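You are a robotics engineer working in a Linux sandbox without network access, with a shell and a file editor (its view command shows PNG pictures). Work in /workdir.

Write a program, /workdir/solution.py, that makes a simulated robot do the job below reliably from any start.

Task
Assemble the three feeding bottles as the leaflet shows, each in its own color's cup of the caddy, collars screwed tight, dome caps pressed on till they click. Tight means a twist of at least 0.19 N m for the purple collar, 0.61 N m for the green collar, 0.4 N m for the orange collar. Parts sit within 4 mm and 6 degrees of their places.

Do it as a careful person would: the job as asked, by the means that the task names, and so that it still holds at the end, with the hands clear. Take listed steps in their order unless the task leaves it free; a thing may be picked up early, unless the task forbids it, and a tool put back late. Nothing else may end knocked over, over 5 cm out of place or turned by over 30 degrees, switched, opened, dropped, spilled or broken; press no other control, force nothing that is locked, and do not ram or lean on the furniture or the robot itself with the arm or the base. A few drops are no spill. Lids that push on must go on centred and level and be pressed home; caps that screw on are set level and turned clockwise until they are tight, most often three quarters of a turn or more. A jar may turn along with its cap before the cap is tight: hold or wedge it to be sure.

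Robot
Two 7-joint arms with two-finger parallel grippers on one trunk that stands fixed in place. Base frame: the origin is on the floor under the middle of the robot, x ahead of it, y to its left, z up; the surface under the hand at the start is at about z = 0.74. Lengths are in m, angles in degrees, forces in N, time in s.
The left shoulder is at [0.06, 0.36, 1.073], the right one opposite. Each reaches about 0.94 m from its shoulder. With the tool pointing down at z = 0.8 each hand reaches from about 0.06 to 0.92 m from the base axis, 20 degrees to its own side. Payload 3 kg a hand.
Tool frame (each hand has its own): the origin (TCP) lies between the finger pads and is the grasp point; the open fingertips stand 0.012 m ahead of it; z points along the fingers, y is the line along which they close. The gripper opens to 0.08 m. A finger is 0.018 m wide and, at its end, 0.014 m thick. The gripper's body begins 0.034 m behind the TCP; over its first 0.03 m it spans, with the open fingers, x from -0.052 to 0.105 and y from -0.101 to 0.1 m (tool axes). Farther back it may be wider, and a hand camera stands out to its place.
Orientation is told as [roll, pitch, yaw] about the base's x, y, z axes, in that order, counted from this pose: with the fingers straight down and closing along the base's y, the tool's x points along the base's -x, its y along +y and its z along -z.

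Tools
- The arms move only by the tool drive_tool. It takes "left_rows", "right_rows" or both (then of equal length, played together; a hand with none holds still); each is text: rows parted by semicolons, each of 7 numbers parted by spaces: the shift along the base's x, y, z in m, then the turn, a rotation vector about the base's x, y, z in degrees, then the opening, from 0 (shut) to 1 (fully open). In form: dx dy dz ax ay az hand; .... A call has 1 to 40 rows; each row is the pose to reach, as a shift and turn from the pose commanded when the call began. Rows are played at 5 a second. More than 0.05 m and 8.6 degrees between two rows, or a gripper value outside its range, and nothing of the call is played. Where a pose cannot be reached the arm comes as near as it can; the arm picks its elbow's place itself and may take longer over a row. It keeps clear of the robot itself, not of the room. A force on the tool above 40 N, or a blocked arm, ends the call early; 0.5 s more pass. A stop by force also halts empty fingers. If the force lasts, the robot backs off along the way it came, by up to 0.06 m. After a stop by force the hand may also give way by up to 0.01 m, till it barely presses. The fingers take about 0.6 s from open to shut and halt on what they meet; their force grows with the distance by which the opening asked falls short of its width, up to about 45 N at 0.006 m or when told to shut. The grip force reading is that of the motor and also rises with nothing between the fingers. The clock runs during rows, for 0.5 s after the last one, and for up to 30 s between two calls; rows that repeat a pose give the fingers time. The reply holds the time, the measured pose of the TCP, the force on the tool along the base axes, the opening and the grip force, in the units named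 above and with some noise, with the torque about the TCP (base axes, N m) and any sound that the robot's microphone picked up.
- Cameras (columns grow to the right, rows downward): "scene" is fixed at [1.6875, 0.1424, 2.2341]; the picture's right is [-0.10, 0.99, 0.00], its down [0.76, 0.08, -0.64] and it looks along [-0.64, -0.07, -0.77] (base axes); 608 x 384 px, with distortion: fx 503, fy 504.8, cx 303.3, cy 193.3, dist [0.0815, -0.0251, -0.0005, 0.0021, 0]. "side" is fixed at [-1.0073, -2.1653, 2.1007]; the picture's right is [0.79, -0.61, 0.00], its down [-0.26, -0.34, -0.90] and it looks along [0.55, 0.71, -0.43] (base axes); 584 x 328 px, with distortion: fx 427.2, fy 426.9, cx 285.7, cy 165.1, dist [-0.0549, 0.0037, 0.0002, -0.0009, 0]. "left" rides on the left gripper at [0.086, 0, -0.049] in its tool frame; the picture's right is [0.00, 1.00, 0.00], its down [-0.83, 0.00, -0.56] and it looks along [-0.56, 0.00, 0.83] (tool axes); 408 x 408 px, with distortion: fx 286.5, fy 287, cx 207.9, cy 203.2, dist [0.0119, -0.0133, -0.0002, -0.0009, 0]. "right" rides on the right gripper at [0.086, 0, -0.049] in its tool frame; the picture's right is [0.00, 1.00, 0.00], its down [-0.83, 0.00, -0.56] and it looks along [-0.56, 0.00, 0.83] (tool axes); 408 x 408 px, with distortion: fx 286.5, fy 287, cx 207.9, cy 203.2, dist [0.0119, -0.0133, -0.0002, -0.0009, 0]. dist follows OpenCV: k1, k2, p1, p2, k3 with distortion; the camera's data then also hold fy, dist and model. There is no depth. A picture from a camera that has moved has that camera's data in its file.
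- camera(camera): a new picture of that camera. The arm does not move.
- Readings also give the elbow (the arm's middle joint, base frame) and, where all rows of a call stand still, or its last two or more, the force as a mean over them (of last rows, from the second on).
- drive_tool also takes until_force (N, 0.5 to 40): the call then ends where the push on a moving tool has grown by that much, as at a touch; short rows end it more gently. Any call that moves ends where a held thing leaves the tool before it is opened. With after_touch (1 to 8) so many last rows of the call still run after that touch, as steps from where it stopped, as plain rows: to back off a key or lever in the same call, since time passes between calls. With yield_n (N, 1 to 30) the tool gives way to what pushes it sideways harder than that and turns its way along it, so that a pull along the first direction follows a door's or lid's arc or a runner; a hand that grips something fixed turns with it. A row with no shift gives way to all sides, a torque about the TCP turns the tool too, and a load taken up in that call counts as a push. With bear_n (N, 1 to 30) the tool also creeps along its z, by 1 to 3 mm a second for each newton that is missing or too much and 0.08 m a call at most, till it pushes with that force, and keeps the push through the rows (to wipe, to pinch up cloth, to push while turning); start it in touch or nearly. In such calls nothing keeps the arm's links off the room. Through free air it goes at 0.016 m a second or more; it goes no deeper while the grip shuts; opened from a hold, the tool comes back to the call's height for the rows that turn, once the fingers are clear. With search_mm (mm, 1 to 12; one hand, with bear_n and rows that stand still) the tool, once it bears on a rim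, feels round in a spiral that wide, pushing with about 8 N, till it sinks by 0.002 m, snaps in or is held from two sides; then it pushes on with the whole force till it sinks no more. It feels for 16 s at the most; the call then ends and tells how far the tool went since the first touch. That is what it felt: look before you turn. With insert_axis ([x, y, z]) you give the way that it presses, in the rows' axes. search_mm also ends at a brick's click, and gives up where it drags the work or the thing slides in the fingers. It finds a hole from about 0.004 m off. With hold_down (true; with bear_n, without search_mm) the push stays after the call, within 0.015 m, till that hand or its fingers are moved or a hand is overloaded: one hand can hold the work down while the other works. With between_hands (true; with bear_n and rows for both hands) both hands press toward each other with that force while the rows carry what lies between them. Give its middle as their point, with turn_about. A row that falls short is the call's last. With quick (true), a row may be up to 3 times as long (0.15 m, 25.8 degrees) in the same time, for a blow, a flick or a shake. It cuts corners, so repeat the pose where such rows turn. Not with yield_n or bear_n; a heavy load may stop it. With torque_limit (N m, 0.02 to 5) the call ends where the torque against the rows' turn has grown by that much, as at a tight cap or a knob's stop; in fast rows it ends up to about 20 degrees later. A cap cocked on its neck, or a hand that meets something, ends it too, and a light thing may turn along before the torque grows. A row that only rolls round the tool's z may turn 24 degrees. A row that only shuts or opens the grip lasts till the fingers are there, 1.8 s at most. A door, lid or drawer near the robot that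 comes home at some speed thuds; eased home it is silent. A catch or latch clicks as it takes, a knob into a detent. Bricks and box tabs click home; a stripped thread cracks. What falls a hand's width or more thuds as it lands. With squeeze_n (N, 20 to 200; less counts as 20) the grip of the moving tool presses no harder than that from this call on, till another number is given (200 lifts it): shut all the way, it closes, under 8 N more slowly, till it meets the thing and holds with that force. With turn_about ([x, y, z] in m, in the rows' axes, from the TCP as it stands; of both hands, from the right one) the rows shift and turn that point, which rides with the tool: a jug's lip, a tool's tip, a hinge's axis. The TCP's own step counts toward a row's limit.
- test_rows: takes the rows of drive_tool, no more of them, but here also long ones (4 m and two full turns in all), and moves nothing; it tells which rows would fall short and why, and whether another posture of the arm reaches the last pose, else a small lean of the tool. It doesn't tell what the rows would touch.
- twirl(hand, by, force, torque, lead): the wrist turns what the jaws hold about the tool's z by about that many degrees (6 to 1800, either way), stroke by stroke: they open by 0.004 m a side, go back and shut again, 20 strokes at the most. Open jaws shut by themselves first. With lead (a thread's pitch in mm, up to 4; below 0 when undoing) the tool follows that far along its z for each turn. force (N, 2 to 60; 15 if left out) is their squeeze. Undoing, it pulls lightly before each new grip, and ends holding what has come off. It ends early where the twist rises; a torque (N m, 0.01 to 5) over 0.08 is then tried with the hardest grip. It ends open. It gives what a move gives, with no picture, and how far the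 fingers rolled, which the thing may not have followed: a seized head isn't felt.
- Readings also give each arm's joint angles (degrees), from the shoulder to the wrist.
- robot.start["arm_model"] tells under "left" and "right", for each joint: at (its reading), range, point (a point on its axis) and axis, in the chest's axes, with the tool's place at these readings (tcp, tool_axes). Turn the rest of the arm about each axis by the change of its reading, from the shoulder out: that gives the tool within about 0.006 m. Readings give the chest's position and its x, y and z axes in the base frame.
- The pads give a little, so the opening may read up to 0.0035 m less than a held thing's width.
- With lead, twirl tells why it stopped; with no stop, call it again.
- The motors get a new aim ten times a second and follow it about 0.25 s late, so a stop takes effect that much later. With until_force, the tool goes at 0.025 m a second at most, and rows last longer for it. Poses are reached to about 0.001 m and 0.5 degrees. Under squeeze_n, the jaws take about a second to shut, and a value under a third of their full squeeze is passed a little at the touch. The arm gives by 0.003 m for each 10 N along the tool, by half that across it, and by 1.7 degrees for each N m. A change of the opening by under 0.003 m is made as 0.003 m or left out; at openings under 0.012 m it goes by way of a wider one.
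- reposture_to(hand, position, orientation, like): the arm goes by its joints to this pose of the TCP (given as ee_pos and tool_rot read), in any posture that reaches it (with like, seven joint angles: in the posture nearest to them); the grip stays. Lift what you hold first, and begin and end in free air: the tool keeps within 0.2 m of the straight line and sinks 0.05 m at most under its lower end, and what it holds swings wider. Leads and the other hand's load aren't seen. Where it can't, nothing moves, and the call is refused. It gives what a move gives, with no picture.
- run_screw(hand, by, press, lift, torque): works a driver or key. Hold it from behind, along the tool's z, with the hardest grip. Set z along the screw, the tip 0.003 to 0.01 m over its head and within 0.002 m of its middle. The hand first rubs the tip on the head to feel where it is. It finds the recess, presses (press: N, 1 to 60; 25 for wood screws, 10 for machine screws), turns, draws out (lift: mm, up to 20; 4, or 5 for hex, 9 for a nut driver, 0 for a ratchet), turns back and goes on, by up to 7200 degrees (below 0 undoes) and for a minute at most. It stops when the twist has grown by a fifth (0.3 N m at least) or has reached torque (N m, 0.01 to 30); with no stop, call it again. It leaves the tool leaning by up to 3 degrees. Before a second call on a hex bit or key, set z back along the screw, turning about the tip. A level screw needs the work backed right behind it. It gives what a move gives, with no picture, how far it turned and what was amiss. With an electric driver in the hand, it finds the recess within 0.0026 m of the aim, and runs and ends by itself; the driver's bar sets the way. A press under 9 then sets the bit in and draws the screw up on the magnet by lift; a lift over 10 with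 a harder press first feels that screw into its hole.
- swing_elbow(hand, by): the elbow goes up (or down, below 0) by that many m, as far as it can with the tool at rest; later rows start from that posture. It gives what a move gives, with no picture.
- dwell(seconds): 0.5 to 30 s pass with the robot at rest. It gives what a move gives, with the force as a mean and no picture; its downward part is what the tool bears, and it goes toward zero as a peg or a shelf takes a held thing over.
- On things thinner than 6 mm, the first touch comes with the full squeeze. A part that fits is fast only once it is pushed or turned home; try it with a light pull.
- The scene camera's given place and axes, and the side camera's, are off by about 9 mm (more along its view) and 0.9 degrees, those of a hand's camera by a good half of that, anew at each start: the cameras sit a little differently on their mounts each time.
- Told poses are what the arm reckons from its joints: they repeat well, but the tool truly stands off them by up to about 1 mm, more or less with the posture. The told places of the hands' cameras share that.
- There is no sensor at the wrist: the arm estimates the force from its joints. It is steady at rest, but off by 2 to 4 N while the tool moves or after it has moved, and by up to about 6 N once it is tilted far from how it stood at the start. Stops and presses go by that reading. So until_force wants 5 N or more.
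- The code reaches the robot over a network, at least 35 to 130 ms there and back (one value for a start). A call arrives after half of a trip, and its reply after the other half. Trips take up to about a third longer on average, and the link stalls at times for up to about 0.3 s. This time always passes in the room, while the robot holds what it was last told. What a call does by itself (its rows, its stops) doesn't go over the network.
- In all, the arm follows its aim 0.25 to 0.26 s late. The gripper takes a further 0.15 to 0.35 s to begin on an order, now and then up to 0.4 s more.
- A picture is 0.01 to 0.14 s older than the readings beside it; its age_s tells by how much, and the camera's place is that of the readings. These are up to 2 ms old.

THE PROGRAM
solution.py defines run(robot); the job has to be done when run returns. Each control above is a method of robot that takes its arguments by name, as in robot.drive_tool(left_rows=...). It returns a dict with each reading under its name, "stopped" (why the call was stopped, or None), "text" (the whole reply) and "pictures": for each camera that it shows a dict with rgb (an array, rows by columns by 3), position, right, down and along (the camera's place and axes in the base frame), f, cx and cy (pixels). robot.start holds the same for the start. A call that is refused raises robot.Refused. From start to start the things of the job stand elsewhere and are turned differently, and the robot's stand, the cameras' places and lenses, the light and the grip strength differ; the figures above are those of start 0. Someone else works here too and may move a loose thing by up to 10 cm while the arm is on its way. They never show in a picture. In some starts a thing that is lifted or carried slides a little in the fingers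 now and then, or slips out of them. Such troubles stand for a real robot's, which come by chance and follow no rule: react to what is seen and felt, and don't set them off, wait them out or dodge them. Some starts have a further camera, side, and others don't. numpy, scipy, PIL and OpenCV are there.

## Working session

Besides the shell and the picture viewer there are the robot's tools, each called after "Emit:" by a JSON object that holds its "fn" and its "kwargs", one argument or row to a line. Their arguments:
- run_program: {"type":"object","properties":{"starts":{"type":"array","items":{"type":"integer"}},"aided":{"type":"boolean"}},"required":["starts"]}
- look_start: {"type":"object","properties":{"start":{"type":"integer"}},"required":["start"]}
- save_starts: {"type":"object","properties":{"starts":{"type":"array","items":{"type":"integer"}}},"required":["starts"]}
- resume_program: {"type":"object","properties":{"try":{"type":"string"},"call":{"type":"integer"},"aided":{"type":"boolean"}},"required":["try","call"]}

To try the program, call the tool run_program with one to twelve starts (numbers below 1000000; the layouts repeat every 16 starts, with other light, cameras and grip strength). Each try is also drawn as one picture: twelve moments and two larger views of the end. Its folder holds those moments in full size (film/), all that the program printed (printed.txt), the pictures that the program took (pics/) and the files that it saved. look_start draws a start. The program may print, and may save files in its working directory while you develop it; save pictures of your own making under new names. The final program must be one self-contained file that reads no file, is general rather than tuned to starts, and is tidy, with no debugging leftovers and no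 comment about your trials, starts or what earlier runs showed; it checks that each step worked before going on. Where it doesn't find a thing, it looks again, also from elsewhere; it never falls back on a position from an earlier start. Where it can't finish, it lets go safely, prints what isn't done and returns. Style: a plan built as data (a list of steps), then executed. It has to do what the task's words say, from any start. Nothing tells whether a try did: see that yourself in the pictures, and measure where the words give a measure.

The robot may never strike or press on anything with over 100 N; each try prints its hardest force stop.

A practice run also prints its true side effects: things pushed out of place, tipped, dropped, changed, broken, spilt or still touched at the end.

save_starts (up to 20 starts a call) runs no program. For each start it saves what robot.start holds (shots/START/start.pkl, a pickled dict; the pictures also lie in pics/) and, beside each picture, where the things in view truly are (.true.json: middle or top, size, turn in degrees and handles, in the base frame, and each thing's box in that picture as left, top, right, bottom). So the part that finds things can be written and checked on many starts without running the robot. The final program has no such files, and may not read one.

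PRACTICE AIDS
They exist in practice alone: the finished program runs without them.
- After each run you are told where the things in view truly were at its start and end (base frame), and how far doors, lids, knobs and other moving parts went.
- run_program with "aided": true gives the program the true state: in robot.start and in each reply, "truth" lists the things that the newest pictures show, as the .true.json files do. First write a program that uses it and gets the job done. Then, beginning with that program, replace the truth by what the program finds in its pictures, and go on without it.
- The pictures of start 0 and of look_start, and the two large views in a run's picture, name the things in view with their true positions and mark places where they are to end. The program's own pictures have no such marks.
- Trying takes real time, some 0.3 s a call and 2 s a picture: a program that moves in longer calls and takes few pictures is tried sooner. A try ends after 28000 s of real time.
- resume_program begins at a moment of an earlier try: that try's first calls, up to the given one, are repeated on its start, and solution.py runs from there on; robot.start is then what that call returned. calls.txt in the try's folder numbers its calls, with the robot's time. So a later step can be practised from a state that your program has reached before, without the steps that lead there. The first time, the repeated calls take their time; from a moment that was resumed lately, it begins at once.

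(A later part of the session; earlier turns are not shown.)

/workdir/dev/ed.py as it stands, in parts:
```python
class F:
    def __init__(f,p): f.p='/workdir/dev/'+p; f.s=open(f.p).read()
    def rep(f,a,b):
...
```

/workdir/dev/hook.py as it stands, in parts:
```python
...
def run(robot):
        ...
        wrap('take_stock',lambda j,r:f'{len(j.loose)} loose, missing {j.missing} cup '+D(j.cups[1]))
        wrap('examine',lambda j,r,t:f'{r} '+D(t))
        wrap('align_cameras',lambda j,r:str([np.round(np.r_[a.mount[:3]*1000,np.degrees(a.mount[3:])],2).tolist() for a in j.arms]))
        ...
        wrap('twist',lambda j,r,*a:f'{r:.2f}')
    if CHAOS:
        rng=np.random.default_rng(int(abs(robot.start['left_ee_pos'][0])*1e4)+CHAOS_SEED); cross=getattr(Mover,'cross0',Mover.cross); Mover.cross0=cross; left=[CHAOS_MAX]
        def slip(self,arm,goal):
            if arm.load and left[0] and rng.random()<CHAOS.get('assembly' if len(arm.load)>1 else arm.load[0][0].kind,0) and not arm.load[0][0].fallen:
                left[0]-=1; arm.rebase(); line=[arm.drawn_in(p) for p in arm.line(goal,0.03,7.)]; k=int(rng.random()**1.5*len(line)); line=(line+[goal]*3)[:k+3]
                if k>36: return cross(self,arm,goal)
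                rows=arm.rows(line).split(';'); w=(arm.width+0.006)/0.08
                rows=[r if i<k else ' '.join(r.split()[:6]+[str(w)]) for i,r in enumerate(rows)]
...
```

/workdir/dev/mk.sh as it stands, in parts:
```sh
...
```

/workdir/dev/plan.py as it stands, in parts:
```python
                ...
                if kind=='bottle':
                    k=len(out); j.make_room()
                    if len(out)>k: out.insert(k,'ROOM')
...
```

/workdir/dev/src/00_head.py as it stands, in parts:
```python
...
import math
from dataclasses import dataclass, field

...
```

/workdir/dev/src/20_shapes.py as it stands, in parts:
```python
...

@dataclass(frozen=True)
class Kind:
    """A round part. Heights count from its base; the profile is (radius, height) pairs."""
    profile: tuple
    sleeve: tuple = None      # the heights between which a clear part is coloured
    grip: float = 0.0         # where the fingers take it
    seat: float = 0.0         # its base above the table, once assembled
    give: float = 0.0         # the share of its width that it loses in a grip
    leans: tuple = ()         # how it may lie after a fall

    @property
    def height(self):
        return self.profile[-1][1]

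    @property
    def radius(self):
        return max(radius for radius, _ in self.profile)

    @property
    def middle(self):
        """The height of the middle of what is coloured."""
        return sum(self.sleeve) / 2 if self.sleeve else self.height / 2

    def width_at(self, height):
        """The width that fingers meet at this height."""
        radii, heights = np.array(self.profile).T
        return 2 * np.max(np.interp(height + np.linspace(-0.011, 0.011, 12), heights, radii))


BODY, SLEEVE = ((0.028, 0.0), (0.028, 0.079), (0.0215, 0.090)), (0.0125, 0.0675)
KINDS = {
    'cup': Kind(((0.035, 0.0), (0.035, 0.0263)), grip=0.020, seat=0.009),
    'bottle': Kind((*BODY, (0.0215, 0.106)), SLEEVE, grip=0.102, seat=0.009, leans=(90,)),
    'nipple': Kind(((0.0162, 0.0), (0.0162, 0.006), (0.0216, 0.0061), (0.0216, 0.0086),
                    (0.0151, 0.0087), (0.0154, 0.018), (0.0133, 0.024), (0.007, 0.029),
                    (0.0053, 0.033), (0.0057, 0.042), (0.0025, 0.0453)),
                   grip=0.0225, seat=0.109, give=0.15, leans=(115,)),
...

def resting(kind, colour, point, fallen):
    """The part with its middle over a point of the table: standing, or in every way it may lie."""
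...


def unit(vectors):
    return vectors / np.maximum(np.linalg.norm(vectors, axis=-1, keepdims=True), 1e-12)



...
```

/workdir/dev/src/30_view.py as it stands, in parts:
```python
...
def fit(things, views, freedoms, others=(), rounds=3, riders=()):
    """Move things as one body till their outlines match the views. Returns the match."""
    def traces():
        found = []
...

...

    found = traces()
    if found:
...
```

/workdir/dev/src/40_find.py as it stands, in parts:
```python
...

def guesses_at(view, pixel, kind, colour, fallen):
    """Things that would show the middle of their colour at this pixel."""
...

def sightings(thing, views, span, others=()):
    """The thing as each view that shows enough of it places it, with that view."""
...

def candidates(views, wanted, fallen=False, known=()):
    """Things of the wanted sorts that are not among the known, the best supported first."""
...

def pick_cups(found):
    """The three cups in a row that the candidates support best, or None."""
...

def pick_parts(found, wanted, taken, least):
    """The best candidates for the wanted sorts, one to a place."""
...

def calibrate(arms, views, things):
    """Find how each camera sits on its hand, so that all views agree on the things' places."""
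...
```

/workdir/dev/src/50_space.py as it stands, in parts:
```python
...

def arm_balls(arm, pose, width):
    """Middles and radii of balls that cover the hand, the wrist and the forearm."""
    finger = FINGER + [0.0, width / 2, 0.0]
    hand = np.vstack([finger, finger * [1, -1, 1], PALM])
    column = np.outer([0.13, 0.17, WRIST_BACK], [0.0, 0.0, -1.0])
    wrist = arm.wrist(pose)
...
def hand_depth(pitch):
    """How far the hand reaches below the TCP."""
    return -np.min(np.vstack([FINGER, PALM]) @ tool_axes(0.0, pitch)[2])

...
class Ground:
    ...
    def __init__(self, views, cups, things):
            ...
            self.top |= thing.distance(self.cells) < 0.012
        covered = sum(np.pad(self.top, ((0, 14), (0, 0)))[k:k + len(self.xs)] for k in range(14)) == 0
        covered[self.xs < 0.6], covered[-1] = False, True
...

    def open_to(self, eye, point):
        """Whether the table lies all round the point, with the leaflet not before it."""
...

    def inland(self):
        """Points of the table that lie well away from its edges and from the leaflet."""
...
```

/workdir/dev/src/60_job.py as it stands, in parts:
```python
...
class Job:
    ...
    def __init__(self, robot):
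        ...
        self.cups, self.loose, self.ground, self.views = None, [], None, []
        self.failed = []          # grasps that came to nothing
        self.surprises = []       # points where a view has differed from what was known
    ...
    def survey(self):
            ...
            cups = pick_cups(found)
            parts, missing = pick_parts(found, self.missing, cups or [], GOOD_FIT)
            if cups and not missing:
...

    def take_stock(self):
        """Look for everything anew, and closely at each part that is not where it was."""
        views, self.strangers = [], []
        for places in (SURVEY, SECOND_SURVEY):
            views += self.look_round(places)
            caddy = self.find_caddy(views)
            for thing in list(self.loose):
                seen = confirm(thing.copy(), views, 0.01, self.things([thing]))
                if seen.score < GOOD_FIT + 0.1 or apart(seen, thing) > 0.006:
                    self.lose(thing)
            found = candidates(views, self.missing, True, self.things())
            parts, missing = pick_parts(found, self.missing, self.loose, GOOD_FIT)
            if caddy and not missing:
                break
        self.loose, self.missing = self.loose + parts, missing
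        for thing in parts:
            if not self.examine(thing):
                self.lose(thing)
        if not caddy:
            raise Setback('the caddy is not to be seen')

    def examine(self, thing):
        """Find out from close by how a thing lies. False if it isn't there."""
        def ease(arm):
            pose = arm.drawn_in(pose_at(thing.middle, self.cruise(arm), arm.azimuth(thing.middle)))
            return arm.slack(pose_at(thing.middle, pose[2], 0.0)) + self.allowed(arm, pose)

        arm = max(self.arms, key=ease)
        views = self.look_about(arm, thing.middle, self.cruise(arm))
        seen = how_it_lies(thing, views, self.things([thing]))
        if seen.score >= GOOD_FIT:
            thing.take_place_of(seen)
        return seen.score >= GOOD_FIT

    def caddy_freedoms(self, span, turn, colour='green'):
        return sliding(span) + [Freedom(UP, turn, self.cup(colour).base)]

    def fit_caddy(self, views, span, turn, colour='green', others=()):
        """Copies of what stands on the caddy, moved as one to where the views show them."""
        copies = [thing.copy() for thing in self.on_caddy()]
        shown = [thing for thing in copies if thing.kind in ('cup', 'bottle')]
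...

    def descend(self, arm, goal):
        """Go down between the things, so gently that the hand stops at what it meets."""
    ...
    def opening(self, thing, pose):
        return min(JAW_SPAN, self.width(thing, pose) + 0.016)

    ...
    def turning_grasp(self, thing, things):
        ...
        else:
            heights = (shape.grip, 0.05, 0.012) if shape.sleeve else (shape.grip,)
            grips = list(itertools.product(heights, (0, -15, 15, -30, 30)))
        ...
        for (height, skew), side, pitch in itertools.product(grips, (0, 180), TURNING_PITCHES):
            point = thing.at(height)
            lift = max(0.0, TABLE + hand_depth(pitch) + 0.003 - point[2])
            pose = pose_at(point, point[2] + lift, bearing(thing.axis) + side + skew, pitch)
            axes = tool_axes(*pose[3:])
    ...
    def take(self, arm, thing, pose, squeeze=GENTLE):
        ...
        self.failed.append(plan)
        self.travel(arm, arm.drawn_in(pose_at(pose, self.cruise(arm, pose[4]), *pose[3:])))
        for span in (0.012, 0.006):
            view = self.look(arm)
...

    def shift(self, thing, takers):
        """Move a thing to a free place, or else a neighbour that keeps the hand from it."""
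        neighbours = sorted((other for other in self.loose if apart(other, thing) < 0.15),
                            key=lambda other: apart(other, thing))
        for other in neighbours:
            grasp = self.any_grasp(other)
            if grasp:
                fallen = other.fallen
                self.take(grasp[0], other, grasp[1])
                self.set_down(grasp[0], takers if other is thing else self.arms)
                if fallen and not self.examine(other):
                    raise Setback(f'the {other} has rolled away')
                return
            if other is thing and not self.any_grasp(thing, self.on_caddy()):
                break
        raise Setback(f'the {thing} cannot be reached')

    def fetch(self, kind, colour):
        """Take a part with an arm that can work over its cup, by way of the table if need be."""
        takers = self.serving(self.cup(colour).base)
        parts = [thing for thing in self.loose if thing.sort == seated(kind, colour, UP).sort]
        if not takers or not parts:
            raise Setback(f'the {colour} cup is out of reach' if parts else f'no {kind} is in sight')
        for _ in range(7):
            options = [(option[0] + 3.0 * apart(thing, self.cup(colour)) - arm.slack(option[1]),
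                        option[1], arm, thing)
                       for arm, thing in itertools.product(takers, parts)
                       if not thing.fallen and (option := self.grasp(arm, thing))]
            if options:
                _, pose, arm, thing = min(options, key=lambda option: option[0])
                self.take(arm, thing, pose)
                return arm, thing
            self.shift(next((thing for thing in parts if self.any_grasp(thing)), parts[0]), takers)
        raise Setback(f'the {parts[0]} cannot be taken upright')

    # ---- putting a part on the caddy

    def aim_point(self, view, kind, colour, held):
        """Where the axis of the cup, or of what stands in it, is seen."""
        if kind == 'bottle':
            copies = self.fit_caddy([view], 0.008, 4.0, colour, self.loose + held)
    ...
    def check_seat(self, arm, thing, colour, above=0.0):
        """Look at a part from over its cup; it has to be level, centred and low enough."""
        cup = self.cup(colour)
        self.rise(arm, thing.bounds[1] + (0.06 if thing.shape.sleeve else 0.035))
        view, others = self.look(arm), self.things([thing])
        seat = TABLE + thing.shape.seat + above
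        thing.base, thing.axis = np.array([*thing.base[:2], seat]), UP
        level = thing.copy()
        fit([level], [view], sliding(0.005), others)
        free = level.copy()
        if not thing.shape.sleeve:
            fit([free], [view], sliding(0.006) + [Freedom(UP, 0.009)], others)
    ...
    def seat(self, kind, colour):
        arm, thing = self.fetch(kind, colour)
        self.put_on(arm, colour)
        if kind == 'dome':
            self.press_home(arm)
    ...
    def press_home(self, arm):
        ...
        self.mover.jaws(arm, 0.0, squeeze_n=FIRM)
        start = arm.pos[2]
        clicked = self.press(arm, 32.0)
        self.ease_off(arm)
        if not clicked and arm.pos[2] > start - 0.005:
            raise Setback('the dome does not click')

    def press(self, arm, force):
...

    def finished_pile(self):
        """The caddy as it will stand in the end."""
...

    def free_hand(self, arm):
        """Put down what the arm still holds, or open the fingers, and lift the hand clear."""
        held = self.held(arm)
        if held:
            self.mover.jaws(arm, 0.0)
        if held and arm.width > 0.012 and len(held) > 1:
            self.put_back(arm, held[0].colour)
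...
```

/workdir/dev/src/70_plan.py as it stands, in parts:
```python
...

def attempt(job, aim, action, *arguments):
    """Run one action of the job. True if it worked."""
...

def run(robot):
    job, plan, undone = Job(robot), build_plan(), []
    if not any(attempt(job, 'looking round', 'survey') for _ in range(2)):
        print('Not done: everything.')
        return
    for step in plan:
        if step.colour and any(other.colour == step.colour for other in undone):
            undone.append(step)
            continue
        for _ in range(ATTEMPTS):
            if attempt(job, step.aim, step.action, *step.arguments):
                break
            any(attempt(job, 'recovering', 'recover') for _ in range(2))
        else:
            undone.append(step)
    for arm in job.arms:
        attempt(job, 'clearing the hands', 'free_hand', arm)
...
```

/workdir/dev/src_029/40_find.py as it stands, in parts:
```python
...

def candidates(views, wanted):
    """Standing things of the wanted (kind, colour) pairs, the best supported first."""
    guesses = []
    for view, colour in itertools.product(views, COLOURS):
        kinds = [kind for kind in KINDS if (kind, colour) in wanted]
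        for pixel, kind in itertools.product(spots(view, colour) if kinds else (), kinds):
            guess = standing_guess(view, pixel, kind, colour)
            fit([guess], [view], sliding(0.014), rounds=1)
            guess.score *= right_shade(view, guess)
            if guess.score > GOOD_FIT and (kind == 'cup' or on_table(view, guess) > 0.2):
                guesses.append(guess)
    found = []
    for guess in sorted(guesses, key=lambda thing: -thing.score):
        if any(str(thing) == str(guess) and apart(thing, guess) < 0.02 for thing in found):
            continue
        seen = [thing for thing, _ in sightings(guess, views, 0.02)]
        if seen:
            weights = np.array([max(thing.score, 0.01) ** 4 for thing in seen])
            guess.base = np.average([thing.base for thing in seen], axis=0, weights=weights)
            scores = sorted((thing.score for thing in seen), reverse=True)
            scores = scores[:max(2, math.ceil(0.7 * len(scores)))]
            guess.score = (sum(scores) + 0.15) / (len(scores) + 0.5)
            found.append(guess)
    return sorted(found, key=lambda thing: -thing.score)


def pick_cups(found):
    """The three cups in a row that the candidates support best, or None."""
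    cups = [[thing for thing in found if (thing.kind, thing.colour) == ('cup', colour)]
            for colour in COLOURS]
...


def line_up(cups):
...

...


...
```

```bash
cd /workdir/dev; rm -rf src_035; cp -r src src_035; cat > /tmp/e.py <<'E'
import sys; sys.path.insert(0,'/workdir/dev')
from ed import F
f=F('src/20_shapes.py')
f.between('def resting(kind','def unit(','''def posed(kind, colour, point, leans, resting=True):
    """The part with its middle at a point, or on the table below it, leaning every way."""
    for lean in leans:
        count = max(1, round(13 * math.sin(math.radians(lean))))
        for way in np.arange(count) * 360.0 / count:
            thing = Thing(kind, colour, np.zeros(3), tool_axes(way, lean) @ -UP)
            thing.base = point - thing.middle
            if resting:
                thing.base[2] += TABLE + (thing.shape.seat if kind == 'cup' else 0.0) - thing.bounds[0]
            yield thing


''')
f.save()
f=F('src/40_find.py')
f.between('def guesses_at(','def sightings','''def standing_at(view, pixel, kind, colour):
    """The upright thing that would show the middle of its colour at this pixel."""
    thing, = posed(kind, colour, np.zeros(3), (0,))
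    middle = view.on_level(pixel, thing.middle[2])
    if thing.shape.sleeve:
        middle += 0.02 * heading(bearing(middle - view.eye))
    thing.base = thing.base + middle - thing.middle
    return thing


''')
f.between('def candidates(','def pick_cups','''def candidates(views, wanted):
    """Upright things of the wanted sorts, the best supported first."""
    guesses = []
    for view, (kind, colour) in itertools.product(views, sorted(set(wanted))):
        for pixel in spots(view, colour):
            guess = standing_at(view, pixel, kind, colour)
            fit([guess], [view], sliding(0.014), rounds=1)
            guess.score *= right_shade(view, guess)
            if guess.score > GOOD_FIT and (kind == 'cup' or on_table(view, guess) > 0.2):
                guesses.append(guess)
    found = []
    for guess in sorted(guesses, key=lambda thing: -thing.score):
        if not any(thing.sort == guess.sort and apart(thing, guess) < 0.02 for thing in found):
            found.append(confirm(guess, views, 0.02))
    return sorted(found, key=lambda thing: -thing.score)


def traces(views, colour, known, ground):
    """Points where the views agree on colour that no known thing explains, the surest first."""
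    heights = np.arange(0.01, 0.16, 0.01)
    points = (ground.cells[ground.top][:, None] + np.outer(heights, UP)).reshape(-1, 3)
    points = points[ground.distance(points) > 0.01]
    votes = 3.0 * (TABLE - points[:, 2])
    for view in views:
        pixels = view.project(points)
        alike = view.cover(thing for thing in known if thing.colour == colour)
        tint = sample(view.tint[colour] * (alike == 0), pixels) > 0.4
        behind = points + (points - view.eye) * (points[:, 2:] - TABLE) / (view.eye[2] - points[:, 2:])
        votes += view.shows(pixels) * np.where(tint, 0.2 + 0.8 * ground.holds(behind),
                                               sample(view.cover(known), pixels) - 1.0)
    while votes.max() > 0.8:
        away = np.linalg.norm(points - points[votes.argmax()], axis=1)
        yield points[(away < 0.05) & (votes > 0.65 * votes.max())].mean(axis=0)
        votes[away < 0.06] = 0.0


def how_it_lies(kind, colour, point, views, others):
    """The part near a point in the attitude that explains the views best."""
    def best_of(options, freedoms):
        for span, turn, keep in ((0.016, 0.0, 6), (0.008, 16.0, 2), (0.003, 5.0, 1)):
            for option in options:
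                fit([option], views, freedoms(option, span, turn), others, rounds=2)
            options = sorted(options, key=lambda option: -option.score)[:keep]
        return options[0]

    def floating(thing, span, turn):
        return ([Freedom(way, span) for way in np.eye(3)]
                + [Freedom(way, turn, thing.middle) for way in crosswise(thing.axis) if turn])

    sleeve = KINDS[kind].sleeve
    best = best_of(list(posed(kind, colour, point, (0, *KINDS[kind].leans))),
                   lambda thing, span, turn: shifting(thing, span))
    if best.score < 0.75:
        leans = range(0, 91 if sleeve else 181, 30)
        propped = best_of([best.copy(), *posed(kind, colour, point, leans, False)], floating)
        if propped.score > best.score + 0.08:
            best = propped
    if sleeve:
        flipped = Thing(kind, colour, best.at(2 * best.shape.middle), -best.axis, best.score)
        ends = [thing for thing in (best, flipped) if thing.bounds[0] > TABLE - 0.006]
        best = max(ends or [best], key=lambda thing: neck_contrast(thing, views))
    return best


def neck_contrast(bottle, views):
    """How plainly the views show the sides of a bottle's shoulder and neck."""
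    radii, heights = np.array(bottle.shape.profile).T
    levels = np.linspace(0.086, 0.104, 10)
    middles, radii = bottle.base + np.outer(levels, bottle.axis), np.interp(levels, heights, radii)
    steps = []
    for view, side in itertools.product(views, (-1, 1)):
        across = side * unit(np.cross(bottle.axis, middles - view.eye))
        inner, outer = (view.project(middles + (radii[:, None] + by) * across) for by in (-0.003, 0.003))
        change = [sample(view.rgb[..., k], inner) - sample(view.rgb[..., k], outer) for k in range(3)]
        steps += list(np.linalg.norm(change, axis=0)[view.shows(inner) & view.shows(outer)])
    return np.median(steps or [0.0])


''')
f.between('def pick_parts(','def calibrate','''def pick_parts(found, wanted, taken):
    """The best candidates for the wanted sorts, one to a place, and the sorts that are left."""
    wanted, picked = list(wanted), []
    for thing in found:
        if (thing.sort in wanted and thing.score > GOOD_FIT
                and all(apart(thing, other) > 0.035 for other in [*picked, *taken])):
            wanted.remove(thing.sort)
            picked.append(thing)
    return picked, wanted


''')
f.save()
f=F('src/30_view.py')
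f.rep('    def traces():','    def outlines():'); f.s=f.s.replace('found = traces()','found = outlines()'); f.save()
f=F('src/50_space.py')
f.between('    def open_to(self','    def inland','''    def holds(self, points):
        """Whether there is table under each point."""
        return sample(self.top.T.astype(float), (points[..., :2] - AREA[0]) / CELL) > 0.9

    def open_to(self, eye, point):
        """Whether the table lies all round the point, with the leaflet not before it."""
        around = point + 0.03 * np.array([heading(way) for way in range(0, 360, 45)])
        ray = np.linspace(point + 0.02 * UP, eye, 40)
        return self.holds(around).all() and np.min(self.distance(ray)) > 0.02

''')
f.rep('''        covered = sum(''','''        self.top = cv2.morphologyEx(self.top.astype(np.uint8), cv2.MORPH_CLOSE, np.ones((5, 5))) > 0
        covered = sum(''')
f.save()
f=F('src/60_job.py')
f.rep('self.missing, cups or [], GOOD_FIT)','self.missing, cups or [])')
f.between('    def take_stock(self):','    def caddy_freedoms','''    def take_stock(self):
        """Look for everything anew, and closely at each part that is not where it was."""
        views, self.strangers = [], []
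        for places in (SURVEY, SECOND_SURVEY):
            views += self.look_round(places)
            caddy = self.find_caddy(views)
            for thing in list(self.loose):
                if not self.still_there(thing, views, GOOD_FIT + 0.1):
                    self.lose(thing)
            for colour, stack in self.stacks.items():
                while (caddy and 0 < len(stack) < 3
                       and not self.still_there(stack[PARTS[len(stack) - 1]], views, FAIR_FIT)):
                    kind, thing = stack.popitem()
                    self.missing.append(thing.sort)
                    self.done.discard(('seat', kind, colour))
            for colour in COLOURS:
                points = traces(views, colour, self.things(), self.ground)
                for _ in range(4):
                    if self.lacks(colour) and (point := next(points, None)) is not None:
                        self.examine(point, colour)
            if caddy and not self.missing:
                return
        if not caddy:
            raise Setback('the caddy is not to be seen')

    def still_there(self, thing, views, least):
        seen = confirm(thing.copy(), views, 0.01, self.things([thing]))
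        return seen.score >= least and apart(seen, thing) < 0.006

    def lacks(self, colour):
        return sorted({kind for kind, tint in self.missing if tint == colour})

    def examine(self, point, colour):
        """Look closely near a point for a missing part of this colour. True if one is there."""
        z = max(self.cruise(self.arms[0]), point[2] + 0.135)

        def ease(arm):
            pose = pose_at(point, z, arm.azimuth(point))
            return arm.slack(pose) + self.allowed(arm, arm.drawn_in(pose))

        views = self.look_about(max(self.arms, key=ease), point, z)
        known = self.things()
        near = (trace for trace in traces(views, colour, known, self.ground)
                if np.linalg.norm(trace - point) < 0.12)
        point = next(near, point)
        best = max((how_it_lies(kind, colour, point, views, known) for kind in self.lacks(colour)),
                   key=lambda thing: thing.score)
        if best.score >= GOOD_FIT:
            self.missing.remove(best.sort)
            self.loose.append(best)
        return best.score >= GOOD_FIT

    def find_again(self, thing):
        """See how a thing has come to lie."""
        self.lose(thing)
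        if not self.examine(thing.middle, thing.colour):
            raise Setback(f'the {thing} has rolled away')

''')
f.rep('''        self.failed = []  ''','''        self.done = set()         # the steps that hold, as (action, arguments...)
        self.failed = []  ''')
f.rep('''        return min(JAW_SPAN, self.width(thing, pose) + 0.016)''','''        least = 2 * thing.shape.radius + 0.010 if thing.fallen else 0.0
        return float(np.clip(self.width(thing, pose) + 0.016, least, JAW_SPAN))''')
f.rep('''            point = thing.at(height)
            lift =''','''            yaw = bearing(thing.axis) + side + skew
            point = thing.at(height) - 0.004 * heading(yaw) * (thing.lean > 160.0)
            lift =''')
f.rep('point[2] + lift, bearing(thing.axis) + side + skew, pitch)','point[2] + lift, yaw, pitch)')
f.rep('(shape.grip, 0.05, 0.012) if shape.sleeve','(shape.grip, 0.07, 0.05, 0.03, 0.012) if shape.sleeve')
f.between('    def shift(self, thing, takers):','    # ---- putting a part','''    def shift(self, thing, takers):
        """Move a thing to a free place; else a neighbour that is in the way; else shove it."""
        hemmed_in = not self.any_grasp(thing) and self.any_grasp(thing, self.on_caddy())
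        for other in sorted(self.loose if hemmed_in else [thing], key=lambda other: apart(other, thing)):
            if apart(other, thing) < 0.15 and (grasp := self.any_grasp(other)):
                fallen = other.fallen
                self.take(grasp[0], other, grasp[1])
                self.set_down(grasp[0], takers if other is thing else self.arms)
                if fallen:
                    self.find_again(other)
                return
        self.shove(thing)

    def shove_start(self, thing, way, far):
        """The arm and the pose from which shut fingers can push a thing this way, or None."""
        options = []
        heights = (0.05, 0.025, 0.075, 0.098) if thing.shape.sleeve else (thing.shape.middle,)
        for height, up, side, pitch in itertools.product(
                heights, (0.0, 0.012, 0.022), (0, 90, 180, 270), (0.0, -20.0, 20.0)):
            point = thing.at(height)
            z = max(point[2] + up, TABLE + hand_depth(pitch) + 0.005)
            pose, hand = pose_at(point, z, way + side, pitch), hand_points(0.0) @ tool_axes(way + side, pitch).T
            while np.min(thing.distance(pose[:3] + hand)) < 0.003:
                pose[:3] -= 0.004 * heading(way)
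            for arm in self.arms if z < thing.bounds[1] - 0.002 else ():
                start = pose_at(pose, z, nearest_turn(pose[3], np.mean(arm.yaws(point))), pitch)
                path = [start + [*(share * far * heading(way)), 0.0, 0.0] for share in (0.0, 0.5, 1.0)]
                if all(self.allowed(arm, at) and self.clearance(arm, at, 0.0, [thing]) > 0.003 for at in path):
                    options.append((abs(height - heights[0]) + up + abs(pitch) / 1000
                                    + 0.05 * self.failures(start), arm, start))
        return min(options, key=lambda option: option[0])[1:] if options else None

    def shove(self, thing):
        """Push a thing that no grasp can take to where one can."""
        spine = thing.base + np.outer(np.linspace(0.2, 0.8, 4) * thing.shape.height, thing.axis)
        room = min(thing.shape.radius, np.min(self.gap(spine, [thing]))) - 0.004
        ways = bearing(thing.axis) + np.arange(0.0, 360.0, 30.0)
        for far, way in itertools.product((0.04, 0.08, 0.13), ways):
            moved = Thing(thing.kind, thing.colour, thing.base + 0.8 * far * heading(way), thing.axis)
            swept = np.vstack([spine + share * far * heading(way) for share in np.linspace(0.1, 1.1, 8)])
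            if (np.min(self.gap(swept, [thing])) > room and self.ground.holds(swept).all()
                    and self.any_grasp(moved, self.things([thing]))
                    and (option := self.shove_start(thing, way, far))):
                break
        else:
            raise Setback(f'the {thing} cannot be reached')
        arm, start = option
        arm.opening = 0.0
        self.failed.append(start)
        self.come_over(arm, start)
        self.descend(arm, start)
        self.mover.push(arm, start + [*(far * heading(way)), 0.0, 0.0], until_force=15.0)
        self.mover.move(arm, arm.pose - [*(0.006 * heading(way)), 0.0, 0.0])
        self.rise(arm, self.cruise(arm))
        arm.opening, thing.base = 1.0, moved.base
        self.find_again(thing)

    def fetch(self, kind, colour):
        """Take a part with an arm that can work over its cup, by way of the table if need be."""
        cup = self.cup(colour)
        takers = self.serving(cup.base)
        for _ in range(7):
            parts = [thing for thing in self.loose if thing.sort == seated(kind, colour, UP).sort]
            if not takers or not parts:
                raise Setback(f'the {cup} is out of reach' if parts else f'no {kind} is in sight')
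            options = [(option[0] + 3.0 * apart(thing, cup) - arm.slack(option[1]),
                        option[1], arm, thing)
                       for arm, thing in itertools.product(takers, parts)
                       if not thing.fallen and (option := self.grasp(arm, thing))]
            if options:
                _, pose, arm, thing = min(options, key=lambda option: option[0])
                self.take(arm, thing, pose)
                return arm, thing
            self.shift(next((thing for thing in parts if self.any_grasp(thing)), parts[0]), takers)
        raise Setback(f'the {kind} cannot be taken upright')

''')
f.rep('''    def descend(self, arm, goal):''','''    def come_over(self, arm, pose):
        self.travel(arm, arm.drawn_in(pose_at(pose, self.cruise(arm, pose[4]), *pose[3:])))

    def descend(self, arm, goal):''')
f.rep('''        self.travel(arm, arm.drawn_in(pose_at(pose, self.cruise(arm, pose[4]), *pose[3:])))
        for span''','''        self.come_over(arm, pose)
        for span''')
f.rep('''        self.travel(arm, arm.drawn_in(pose_at(pose, self.cruise(arm, pose[4]), *pose[3:])))
        self.expect''','''        self.come_over(arm, pose)
        self.expect''')
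f.rep('''        arm, thing = self.fetch(kind, colour)
        self.put_on(arm, colour)
''','''        cup = self.cup(colour)
        for thing in list(self.loose):
            if (apart(thing, cup) < thing.shape.height / 2 + 0.02
                    and thing.sort != seated(kind, colour, UP).sort and thing.bounds[0] > TABLE + 0.005):
                self.shift(thing, self.arms)
        arm, thing = self.fetch(kind, colour)
        if apart(thing, cup) > 0.006 or thing.base[2] > TABLE + thing.shape.seat + 0.009:
            self.put_on(arm, colour)
''')
f.rep('''        start = arm.pos[2]
        clicked = self.press(arm, 32.0)
        self.ease_off(arm)
        if not clicked and arm.pos[2] > start - 0.005:
''','''        clicked = self.press(arm, 32.0)
        self.ease_off(arm)
        dome, = self.held(arm)
        if not clicked and dome.base[2] > TABLE + dome.shape.seat + 0.002:
''')
f.rep('''        if held:
            self.mover.jaws(arm, 0.0)
''','''        for _ in range(2 if held else 0):
            self.mover.jaws(arm, 0.0)
''')
f.save()
f=F('src/50_space.py')
f.rep('''def arm_balls(arm, pose, width):
    """Middles and radii of balls that cover the hand, the wrist and the forearm."""
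    finger = FINGER + [0.0, width / 2, 0.0]
    hand = np.vstack([finger, finger * [1, -1, 1], PALM])
''','''def hand_points(width):
    finger = FINGER + [0.0, width / 2, 0.0]
    return np.vstack([finger, finger * [1, -1, 1], PALM])


def arm_balls(arm, pose, width):
    """Middles and radii of balls that cover the hand, the wrist and the forearm."""
    hand = hand_points(width)
''')
f.rep('np.vstack([FINGER, PALM]) @ tool_axes(0.0, pitch)[2]','hand_points(0.0) @ tool_axes(0.0, pitch)[2]')
f.save()
f=F('src/70_plan.py')
f.between('@dataclass(frozen=True)','def attempt(','''@dataclass(frozen=True)
class Step:
    aim: str                  # what is true once the step is done
    call: tuple               # the method of Job that does it, and its arguments
    colour: str = None        # the bottle whose later steps build on it


def build_plan():
    """The steps in the order of the leaflet."""
    def seat(kind, colour):
        return Step(f'{kind} on the {colour} cup', ('seat', kind, colour), colour)

    plan = [Step('cameras aligned', ('align_cameras',)), Step('caddy within reach', ('bring_caddy',))]
    for colour in COLOURS:
        plan += [Step(f'room round the {colour} cup', ('make_room', colour)), seat('bottle', colour)]
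    plan += [seat('nipple', colour) for colour in COLOURS]
    for colour in COLOURS:
        plan += [seat('collar', colour),
                 Step(f'{colour} collar screwed down', ('run_down', colour), colour),
                 Step(f'{colour} collar tight', ('tighten', colour), colour)]
    plan += [seat('dome', colour) for colour in COLOURS]
    return plan


def next_step(plan, done, tries):
    """The first step that does not hold, leaving out what builds on a step given up."""
    stuck = set()
    for step in plan:
        if step.call not in done and not (step.colour and step.colour in stuck):
            if tries[step] < ATTEMPTS:
                return step
            stuck.add(step.colour)
    return None


''')
f.s=f.s[:f.s.index('def run(robot):')]+'''def run(robot):
    job, plan, tries = Job(robot), build_plan(), Counter()
    if not any(attempt(job, 'looking round', 'survey') for _ in range(2)):
        print('Not done: everything.')
        return
    while step := next_step(plan, job.done, tries):
        tries[step] += 1
        if attempt(job, step.aim, *step.call):
            job.done.add(step.call)
        else:
            any(attempt(job, 'recovering', 'recover') for _ in range(2))
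    for arm in job.arms:
        attempt(job, 'clearing the hands', 'free_hand', arm)
    undone = [step.aim for step in plan if step.call not in job.done]
    print('Not done: ' + '; '.join(undone) if undone else 'Done.')
'''
f.save()
f=F('src/00_head.py'); f.rep('from dataclasses','from collections import Counter\nfrom dataclasses'); f.save()
E
python /tmp/e.py; grep -n "make_room" src/*.py; cat t3.py
```

```text
src/60_job.py:854:    def make_room(self):
src/70_plan.py:21:        plan += [Step(f'room round the {colour} cup', ('make_room', colour)), seat('bottle', colour)]
# fallen parts: survey and close look, against the truth
from off import *
import re,ast
def sort_of(n):
    kind='bottle' if 'feeding' in n else 'nipple' if 'nipple' in n else 'collar' if 'collar' in n else 'dome'
    return kind,'orange' if kind=='nipple' else n.split()[0]
ims=[]
for r in sorted(glob.glob('/workdir/runs/030_*')):
    if r.endswith('t9'): continue
    arms,V=load(r); M=ast.literal_eval([l for l in open(r+'/log.txt') if l.startswith('MOUNTS')][0][7:])
    for a,m in zip(arms.values(),M): a.mount=np.array(m)
    V=[v for v in V if v.tag]
    for v in V: v.remount()
    S=[v for v in V if v.tag=='survey']
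    T={(t['name'],round(t['centre'][0],2),round(t['centre'][1],2)):t for v in S for t in v.truth}.values()
    known=[t for t in truths(list(T))]
    for tag in dict.fromkeys(v.tag for v in V if v.tag!='survey'):
        t=[t for t in T if 'ex '+t['name']+str(t['centre'])==tag][0]; so=sort_of(t['name']); c=np.array(t['centre'])
        others=[o for o in known if np.linalg.norm((o.middle-c)[:2])>0.01]
        t0=time.time(); found=candidates(S,[so],True,others); t1=time.time()
        near=[f for f in found if np.linalg.norm((f.middle-c)[:2])<0.035]; far=[f for f in found if f not in near and f.lean<10]
        if not near: print(r[-7:],so,t['tilt'],'NOT FOUND'); continue
        g=near[0]; vs=[v for v in V if v.tag==tag]; b=how_it_lies(g,vs,others); t2=time.time()
        print(r[-7:],so,t['tilt'],f'survey lean {g.lean:.0f} s={g.score:.2f} false={max([0]+[f.score for f in found if f not in near]):.2f} | close lean {b.lean:.0f} s={b.score:.2f} err',(b.at(b.shape.height/2)-c)*1000,f't {t1-t0:.0f} {t2-t1:.0f}')
```

```bash
cd /workdir/dev; cat > /tmp/e.py <<'E'
import sys; sys.path.insert(0,'/workdir/dev')
from ed import F
f=F('src/60_job.py')
f.rep('''        if not self.examine(thing.middle, thing.colour):
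            raise Setback(f'the {thing} has rolled away')
''','''        if not self.examine(thing.middle, thing.colour) or self.loose[-1].sort != thing.sort:
            raise Setback(f'the {thing} has rolled away')
        thing.take_place_of(self.loose.pop())
        self.loose.append(thing)
''')
f.rep('''        self.come_over(arm, start)
''','''        self.come_over(arm, start)
        self.expect_no_change(self.look(arm))
''')
f.between('    def finished_pile(self):','    def free_hand','''    def finished_pile(self, colours=COLOURS):
        """The caddy as it will stand once these bottles are assembled."""
        return self.cups + [seated(kind, colour, self.cup(colour).base)
                            for colour in colours for kind in PARTS]

    def make_room(self, colour):
        """Move aside the small parts that the hand could not take once this bottle is assembled."""
        pile = self.finished_pile(COLOURS[:COLOURS.index(colour) + 1])
        small = [thing for thing in self.loose if not thing.shape.sleeve]
        for thing in small:
            later = pile + [other for other in small if other is not thing]
            if not self.any_grasp(thing, later) and self.any_grasp(thing):
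                self.shift(thing, self.arms)

''')
f.save()
f=F('plan.py'); f.rep('j.make_room()','j.make_room(col)'); f.save()
f=F('hook.py')
f.rep("wrap('examine',lambda j,r,t:f'{r} '+D(t))","wrap('examine',lambda j,r,p,c:f'{r} {c} {np.round(p,3)} '+(D(j.loose[-1]) if r else ''))")
f.between("                left[0]-=1;","            cross(self,arm,goal)\n        Mover","""                left[0]-=1; arm.rebase(); line=[arm.drawn_in(p) for p in arm.line(goal,0.04,7.)]; k=int(max(0,rng.random()*1.5-0.5)*len(line)) if CHAOS_SEED<100 else int(len(line)*rng.uniform(0.65,0.95)); line=(line+[goal]*3)[:k+3]
                if k>36: return cross(self,arm,goal)
                rows=arm.rows(line).split(';'); w=(arm.width+0.006)/0.08
                rows=[r if i<k else ' '.join(r.split()[:6]+[str(w)]) for i,r in enumerate(rows)]
                arm.read(self.robot.drive_tool(**{arm.side+'_rows':';'.join(rows)}),line[-1][3]); arm.rebase()
                rob.log('** dropped',*[str(l[0]) for l in arm.load],k,'of',len(line)); raise Setback(f'test drop of {arm.load[0][0]} {len(arm.load)}')
""")
f.rep("and not arm.load[0][0].fallen:","and not arm.load[0][0].fallen and abs(goal[4])<3 and np.linalg.norm((goal-arm.aim)[:2])>0.05:")
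f.save()
E
python /tmp/e.py; cat > t3.py <<'E'
# fallen parts: survey and close look, against the truth
from off import *
import re,ast
def sort_of(n):
    kind='bottle' if 'feeding' in n else 'nipple' if 'nipple' in n else 'collar' if 'collar' in n else 'dome'
    return kind,'orange' if kind=='nipple' else n.split()[0]
ims=[]
for r in sorted(glob.glob('/workdir/runs/030_*')):
    if r.endswith('t9'): continue
    arms,V=load(r); M=ast.literal_eval([l for l in open(r+'/log.txt') if l.startswith('MOUNTS')][0][7:])
    for a,m in zip(arms.values(),M): a.mount=np.array(m)
    for v in V: v.remount()
    T0=truths(V[0].truth); G=Ground(V[:6],[t for t in T0 if t.kind=='cup'],[t for t in T0 if t.kind!='cup'])
    V=[v for v in V if v.tag]
    S=[v for v in V if v.tag=='survey']
    T={(t['name'],round(t['centre'][0],2),round(t['centre'][1],2)):t for v in S for t in v.truth}.values()
    known=[t for t in truths(list(T))]
    for tag in dict.fromkeys(v.tag for v in V if v.tag!='survey'):
        t=[t for t in T if 'ex '+t['name']+str(t['centre'])==tag][0]; so=sort_of(t['name']); c=np.array(t['centre'])
        others=[o for o in known if np.linalg.norm((o.middle-c)[:2])>0.01]
        t0=time.time(); P=list(traces(S[:6],so[1],others,G)); t1=time.time()
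        real=[np.array(x['centre']) for x in T if x['name']!='leaflet' and 'caddy' not in x['name'] and sort_of(x['name'])[1]==so[1]]
        marks=''.join('*' if np.linalg.norm(p-c)<0.035 else 'o' if min(np.linalg.norm(p-x) for x in real)<0.035 else 'x' for p in P)
        if '*' not in marks: print(r[-7:],so,t['tilt'],c,'NOT FOUND',marks); continue
        p=P[marks.index('*')]; vs=[v for v in V if v.tag==tag]
        q=next((x for x in traces(vs,so[1],others,G) if np.linalg.norm(x-p)<0.05),p)
        b=how_it_lies(*so,q,vs,others); t2=time.time()
        print(r[-7:],*so,t['tilt'],marks,np.round((p-c)*1000),np.round((q-c)*1000),f'| lean {b.lean:.0f} s={b.score:.2f} err',np.round((b.at(b.shape.height/2)-c)*1000),f't {t1-t0:.0f} {t2-t1:.0f}',
              np.round([neck_contrast(x,vs) for x in (b,Thing(*so,b.at(0.08),-b.axis))],3) if so[0]=='bottle' else '')
E
python t3.py; python plan.py "[13,3,15]" | tail -n +2
```

```text
_start1 bottle purple 90 *xxoxxx [21.  6.  7.] [-3. 17. -1.] | lean 90 s=0.75 err [1. 0. 0.] t 0 2 [0.34 0.03]
_start1 nipple orange 115 *ooxxxx [-2.  8.  4.] [-4.  7.  8.] | lean 115 s=0.76 err [-1.  1. -0.] t 0 2 
_start1 bottle green 90 **xxxx [-5. -6.  4.] [-21.  -4.  -1.] | lean 90 s=0.82 err [-2.  1.  1.] t 0 2 [0.46 0.02]
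_start1 nipple orange 115 o*oxxxx [-2.  7.  4.] [2. 7. 5.] | lean 115 s=0.79 err [ 1. -1. -0.] t 0 2 
_start1 bottle orange 90 oo*xxxx [ -9. -13.   8.] [ -0. -16.  -1.] | lean 90 s=0.92 err [0. 1. 0.] t 0 2 [0.33 0.01]
_start1 dome purple 180 oxx*xxx [17.  6. -4.] [-3. -1.  7.] | lean 180 s=0.87 err [-2.  1.  1.] t 0 3 
_start1 collar orange 0 ooo*xxxx [ -5. -10.   7.] [-3.  2.  5.] | lean 0 s=0.94 err [-1.  1. -0.] t 0 3 
_start1 dome orange 0 oo*oxxxxxxx [2. 0. 3.] [ 4. -1.  3.] | lean 0 s=0.78 err [ 1. -0.  0.] t 0 3 
start12 bottle purple 90 *xox [  5. -17.   7.] [-12. -13.   1.] | lean 90 s=0.75 err [-1. -0.  0.] t 0 2 [0.57 0.02]
start12 nipple orange 0 * [ 0. -3. -5.] [ 3. -2. -2.] | lean 0 s=0.77 err [ 2. -1.  1.] t 0 2 
start12 bottle green 90 *xxxxxxxx [ 5. -6.  0.] [11. -8. -0.] | lean 90 s=0.84 err [ 2. -0.  0.] t 0 3 [0.56 0.02]
start12 nipple orange 0 *x [ 1.  1. -5.] [-1.  1. -3.] | lean 0 s=0.96 err [-1.  0.  1.] t 0 2 
start12 nipple orange 0 *x [-0. -0. -5.] [ 1. -0. -4.] | lean 0 s=0.95 err [ 1. -1.  1.] t 0 2 
start12 dome purple 180 ox*x [-2. -1.  4.] [ 0. -2.  7.] | lean 180 s=0.79 err [ 2. -1.  1.] t 0 3 
start12 collar green 0 ox*xxxxxxxxx [-3.  1.  6.] [-7. -0.  8.] | lean 0 s=0.93 err [-0.  0. -0.] t 0 3 
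_start6 bottle orange 90 o*x*xxo [-13.   7.  13.] [-14.   5.  -1.] | lean 90 s=0.88 err [-1. -0.  0.] t 0 2 [0.42 0.01]
_start6 dome purple 171 *xxx [ 1. 15. -1.] [-3.  5.  3.] | lean 180 s=0.62 err [ 1.  1. -2.] t 0 8 
_start6 collar green 90 o*xxx [11. -5. -4.] [-2.  1.  0.] | lean 90 s=0.93 err [-0.  0.  0.] t 0 3 
_start6 dome green 133 *oxxx [5. 1. 3.] [ 1.  1. -1.] | lean 133 s=0.88 err [ 1.  1. -0.] t 0 3 
_start6 collar orange 180 *oxoxxo [0. 2. 6.] [-2. -3.  6.] | lean 180 s=0.99 err [ 1.  0. -0.] t 0 3 
_start7 bottle purple 90 **xx [  8. -15.   4.] [ -9. -13.   2.] | lean 90 s=0.80 err [-0. -0.  0.] t 0 2 [0.38 0.01]
_start7 nipple orange 0 o*oxxxx [ 2.  2. -6.] [ 2. -0. -5.] | lean 0 s=0.95 err [ 2. -0.  1.] t 0 2 
_start7 bottle orange 90 *oxxx [-8.  7.  9.] [-11.   3.  -0.] | lean 90 s=0.87 err [-1. -0.  0.] t 0 2 [0.45 0.01]
_start7 nipple orange 115 o*xxx [2. 8. 7.] [1. 7. 8.] | lean 115 s=0.83 err [ 2. -0. -0.] t 0 2 
_start7 collar purple 0 o*oxxx [-5.  0. 10.] [-4.  0.  6.] | lean 0 s=0.80 err [ 2.  0. -0.] t 0 3 
_start7 collar green 0 *xxxxxxxxxxxxxxxxxxx [ 1. -3.  6.] [-2. -3.  5.] | lean 0 s=0.88 err [-0.  1. -0.] t 0 3 
_start7 dome orange 0 o*oxxx [-0. -3.  3.] [ 2. -0.  3.] | lean 0 s=0.88 err [-1. -1.  0.] t 0 3 
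13 12 ['rl', 'rl', 'r']
     ROOM R:nipple ->[ 0.82 -0.34] L:orange bottle ->[0.62 0.16] R:orange bottle 5s
3 12 ['rl', 'r', 'r']
     L:orange bottle@-12 ->[0.68 0.08] R:orange bottle 4s
15 12 ['lr', 'rl', 'r']
     L:purple bottle@-12 ->[0.82 0.26] L:purple bottle L:orange bottle ->[0.4 0.2] R:orange bottle L:orange dome ->[0.54 0.24] R:orange dome 5s
```

```bash
cd /workdir/dev; cat > /tmp/e.py <<'E'
import sys; sys.path.insert(0,'/workdir/dev')
from ed import F
f=F('src/60_job.py')
f.rep('''            for colour in COLOURS:
                points = traces(views, colour, self.things(), self.ground)
                for _ in range(4):
                    if self.lacks(colour) and (point := next(points, None)) is not None:
                        self.examine(point, colour)
''','''            for colour in COLOURS:
                self.search(views, colour)
''')
f.rep('''    def examine(self, point, colour):''','''    def search(self, views, colour):
        """Examine the traces of a colour till no part of it is missing, or too many are false."""
        tried, misses = [], 0
        while self.lacks(colour) and misses < 2:
            point = next((trace for trace in traces(views, colour, self.things(), self.ground)
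                          if all(np.linalg.norm(trace - old) > 0.04 for old in tried)), None)
            if point is None:
                return
            tried.append(point)
            misses += not self.examine(point, colour)

    def examine(self, point, colour):''')
f.save()
f=F('hook.py')
f.rep("    if CHAOS:\n","    if CHAOS and 'stop' in CHAOS:\n        globals().setdefault('_bp',build_plan); globals()['build_plan']=lambda:_bp()[:CHAOS['stop']]\n    if CHAOS:\n")
f.save()
E
python /tmp/e.py; cat > R.sh <<'E'
#!/bin/sh
# recoveries of all starts of a run
for d in /workdir/runs/$1_*; do echo "# $d"; grep -E "^(!!|\*\*|  -- examine|== shove|Traceback|[A-Za-z]*Error)" $d/log.txt | grep -v "test drop" | sed 's/  -- examine/ ex/; s/setback in //' | uniq -c | sed -E 's/^ +1 //; s/ +/ /g' | cut -c1-${2:-135}; done
E
chmod +x R.sh; ./mk.sh "{'bottle':0.6,'nipple':0.0,'stop':8}" 4 2
```

```text
2073 ../solution.py
```

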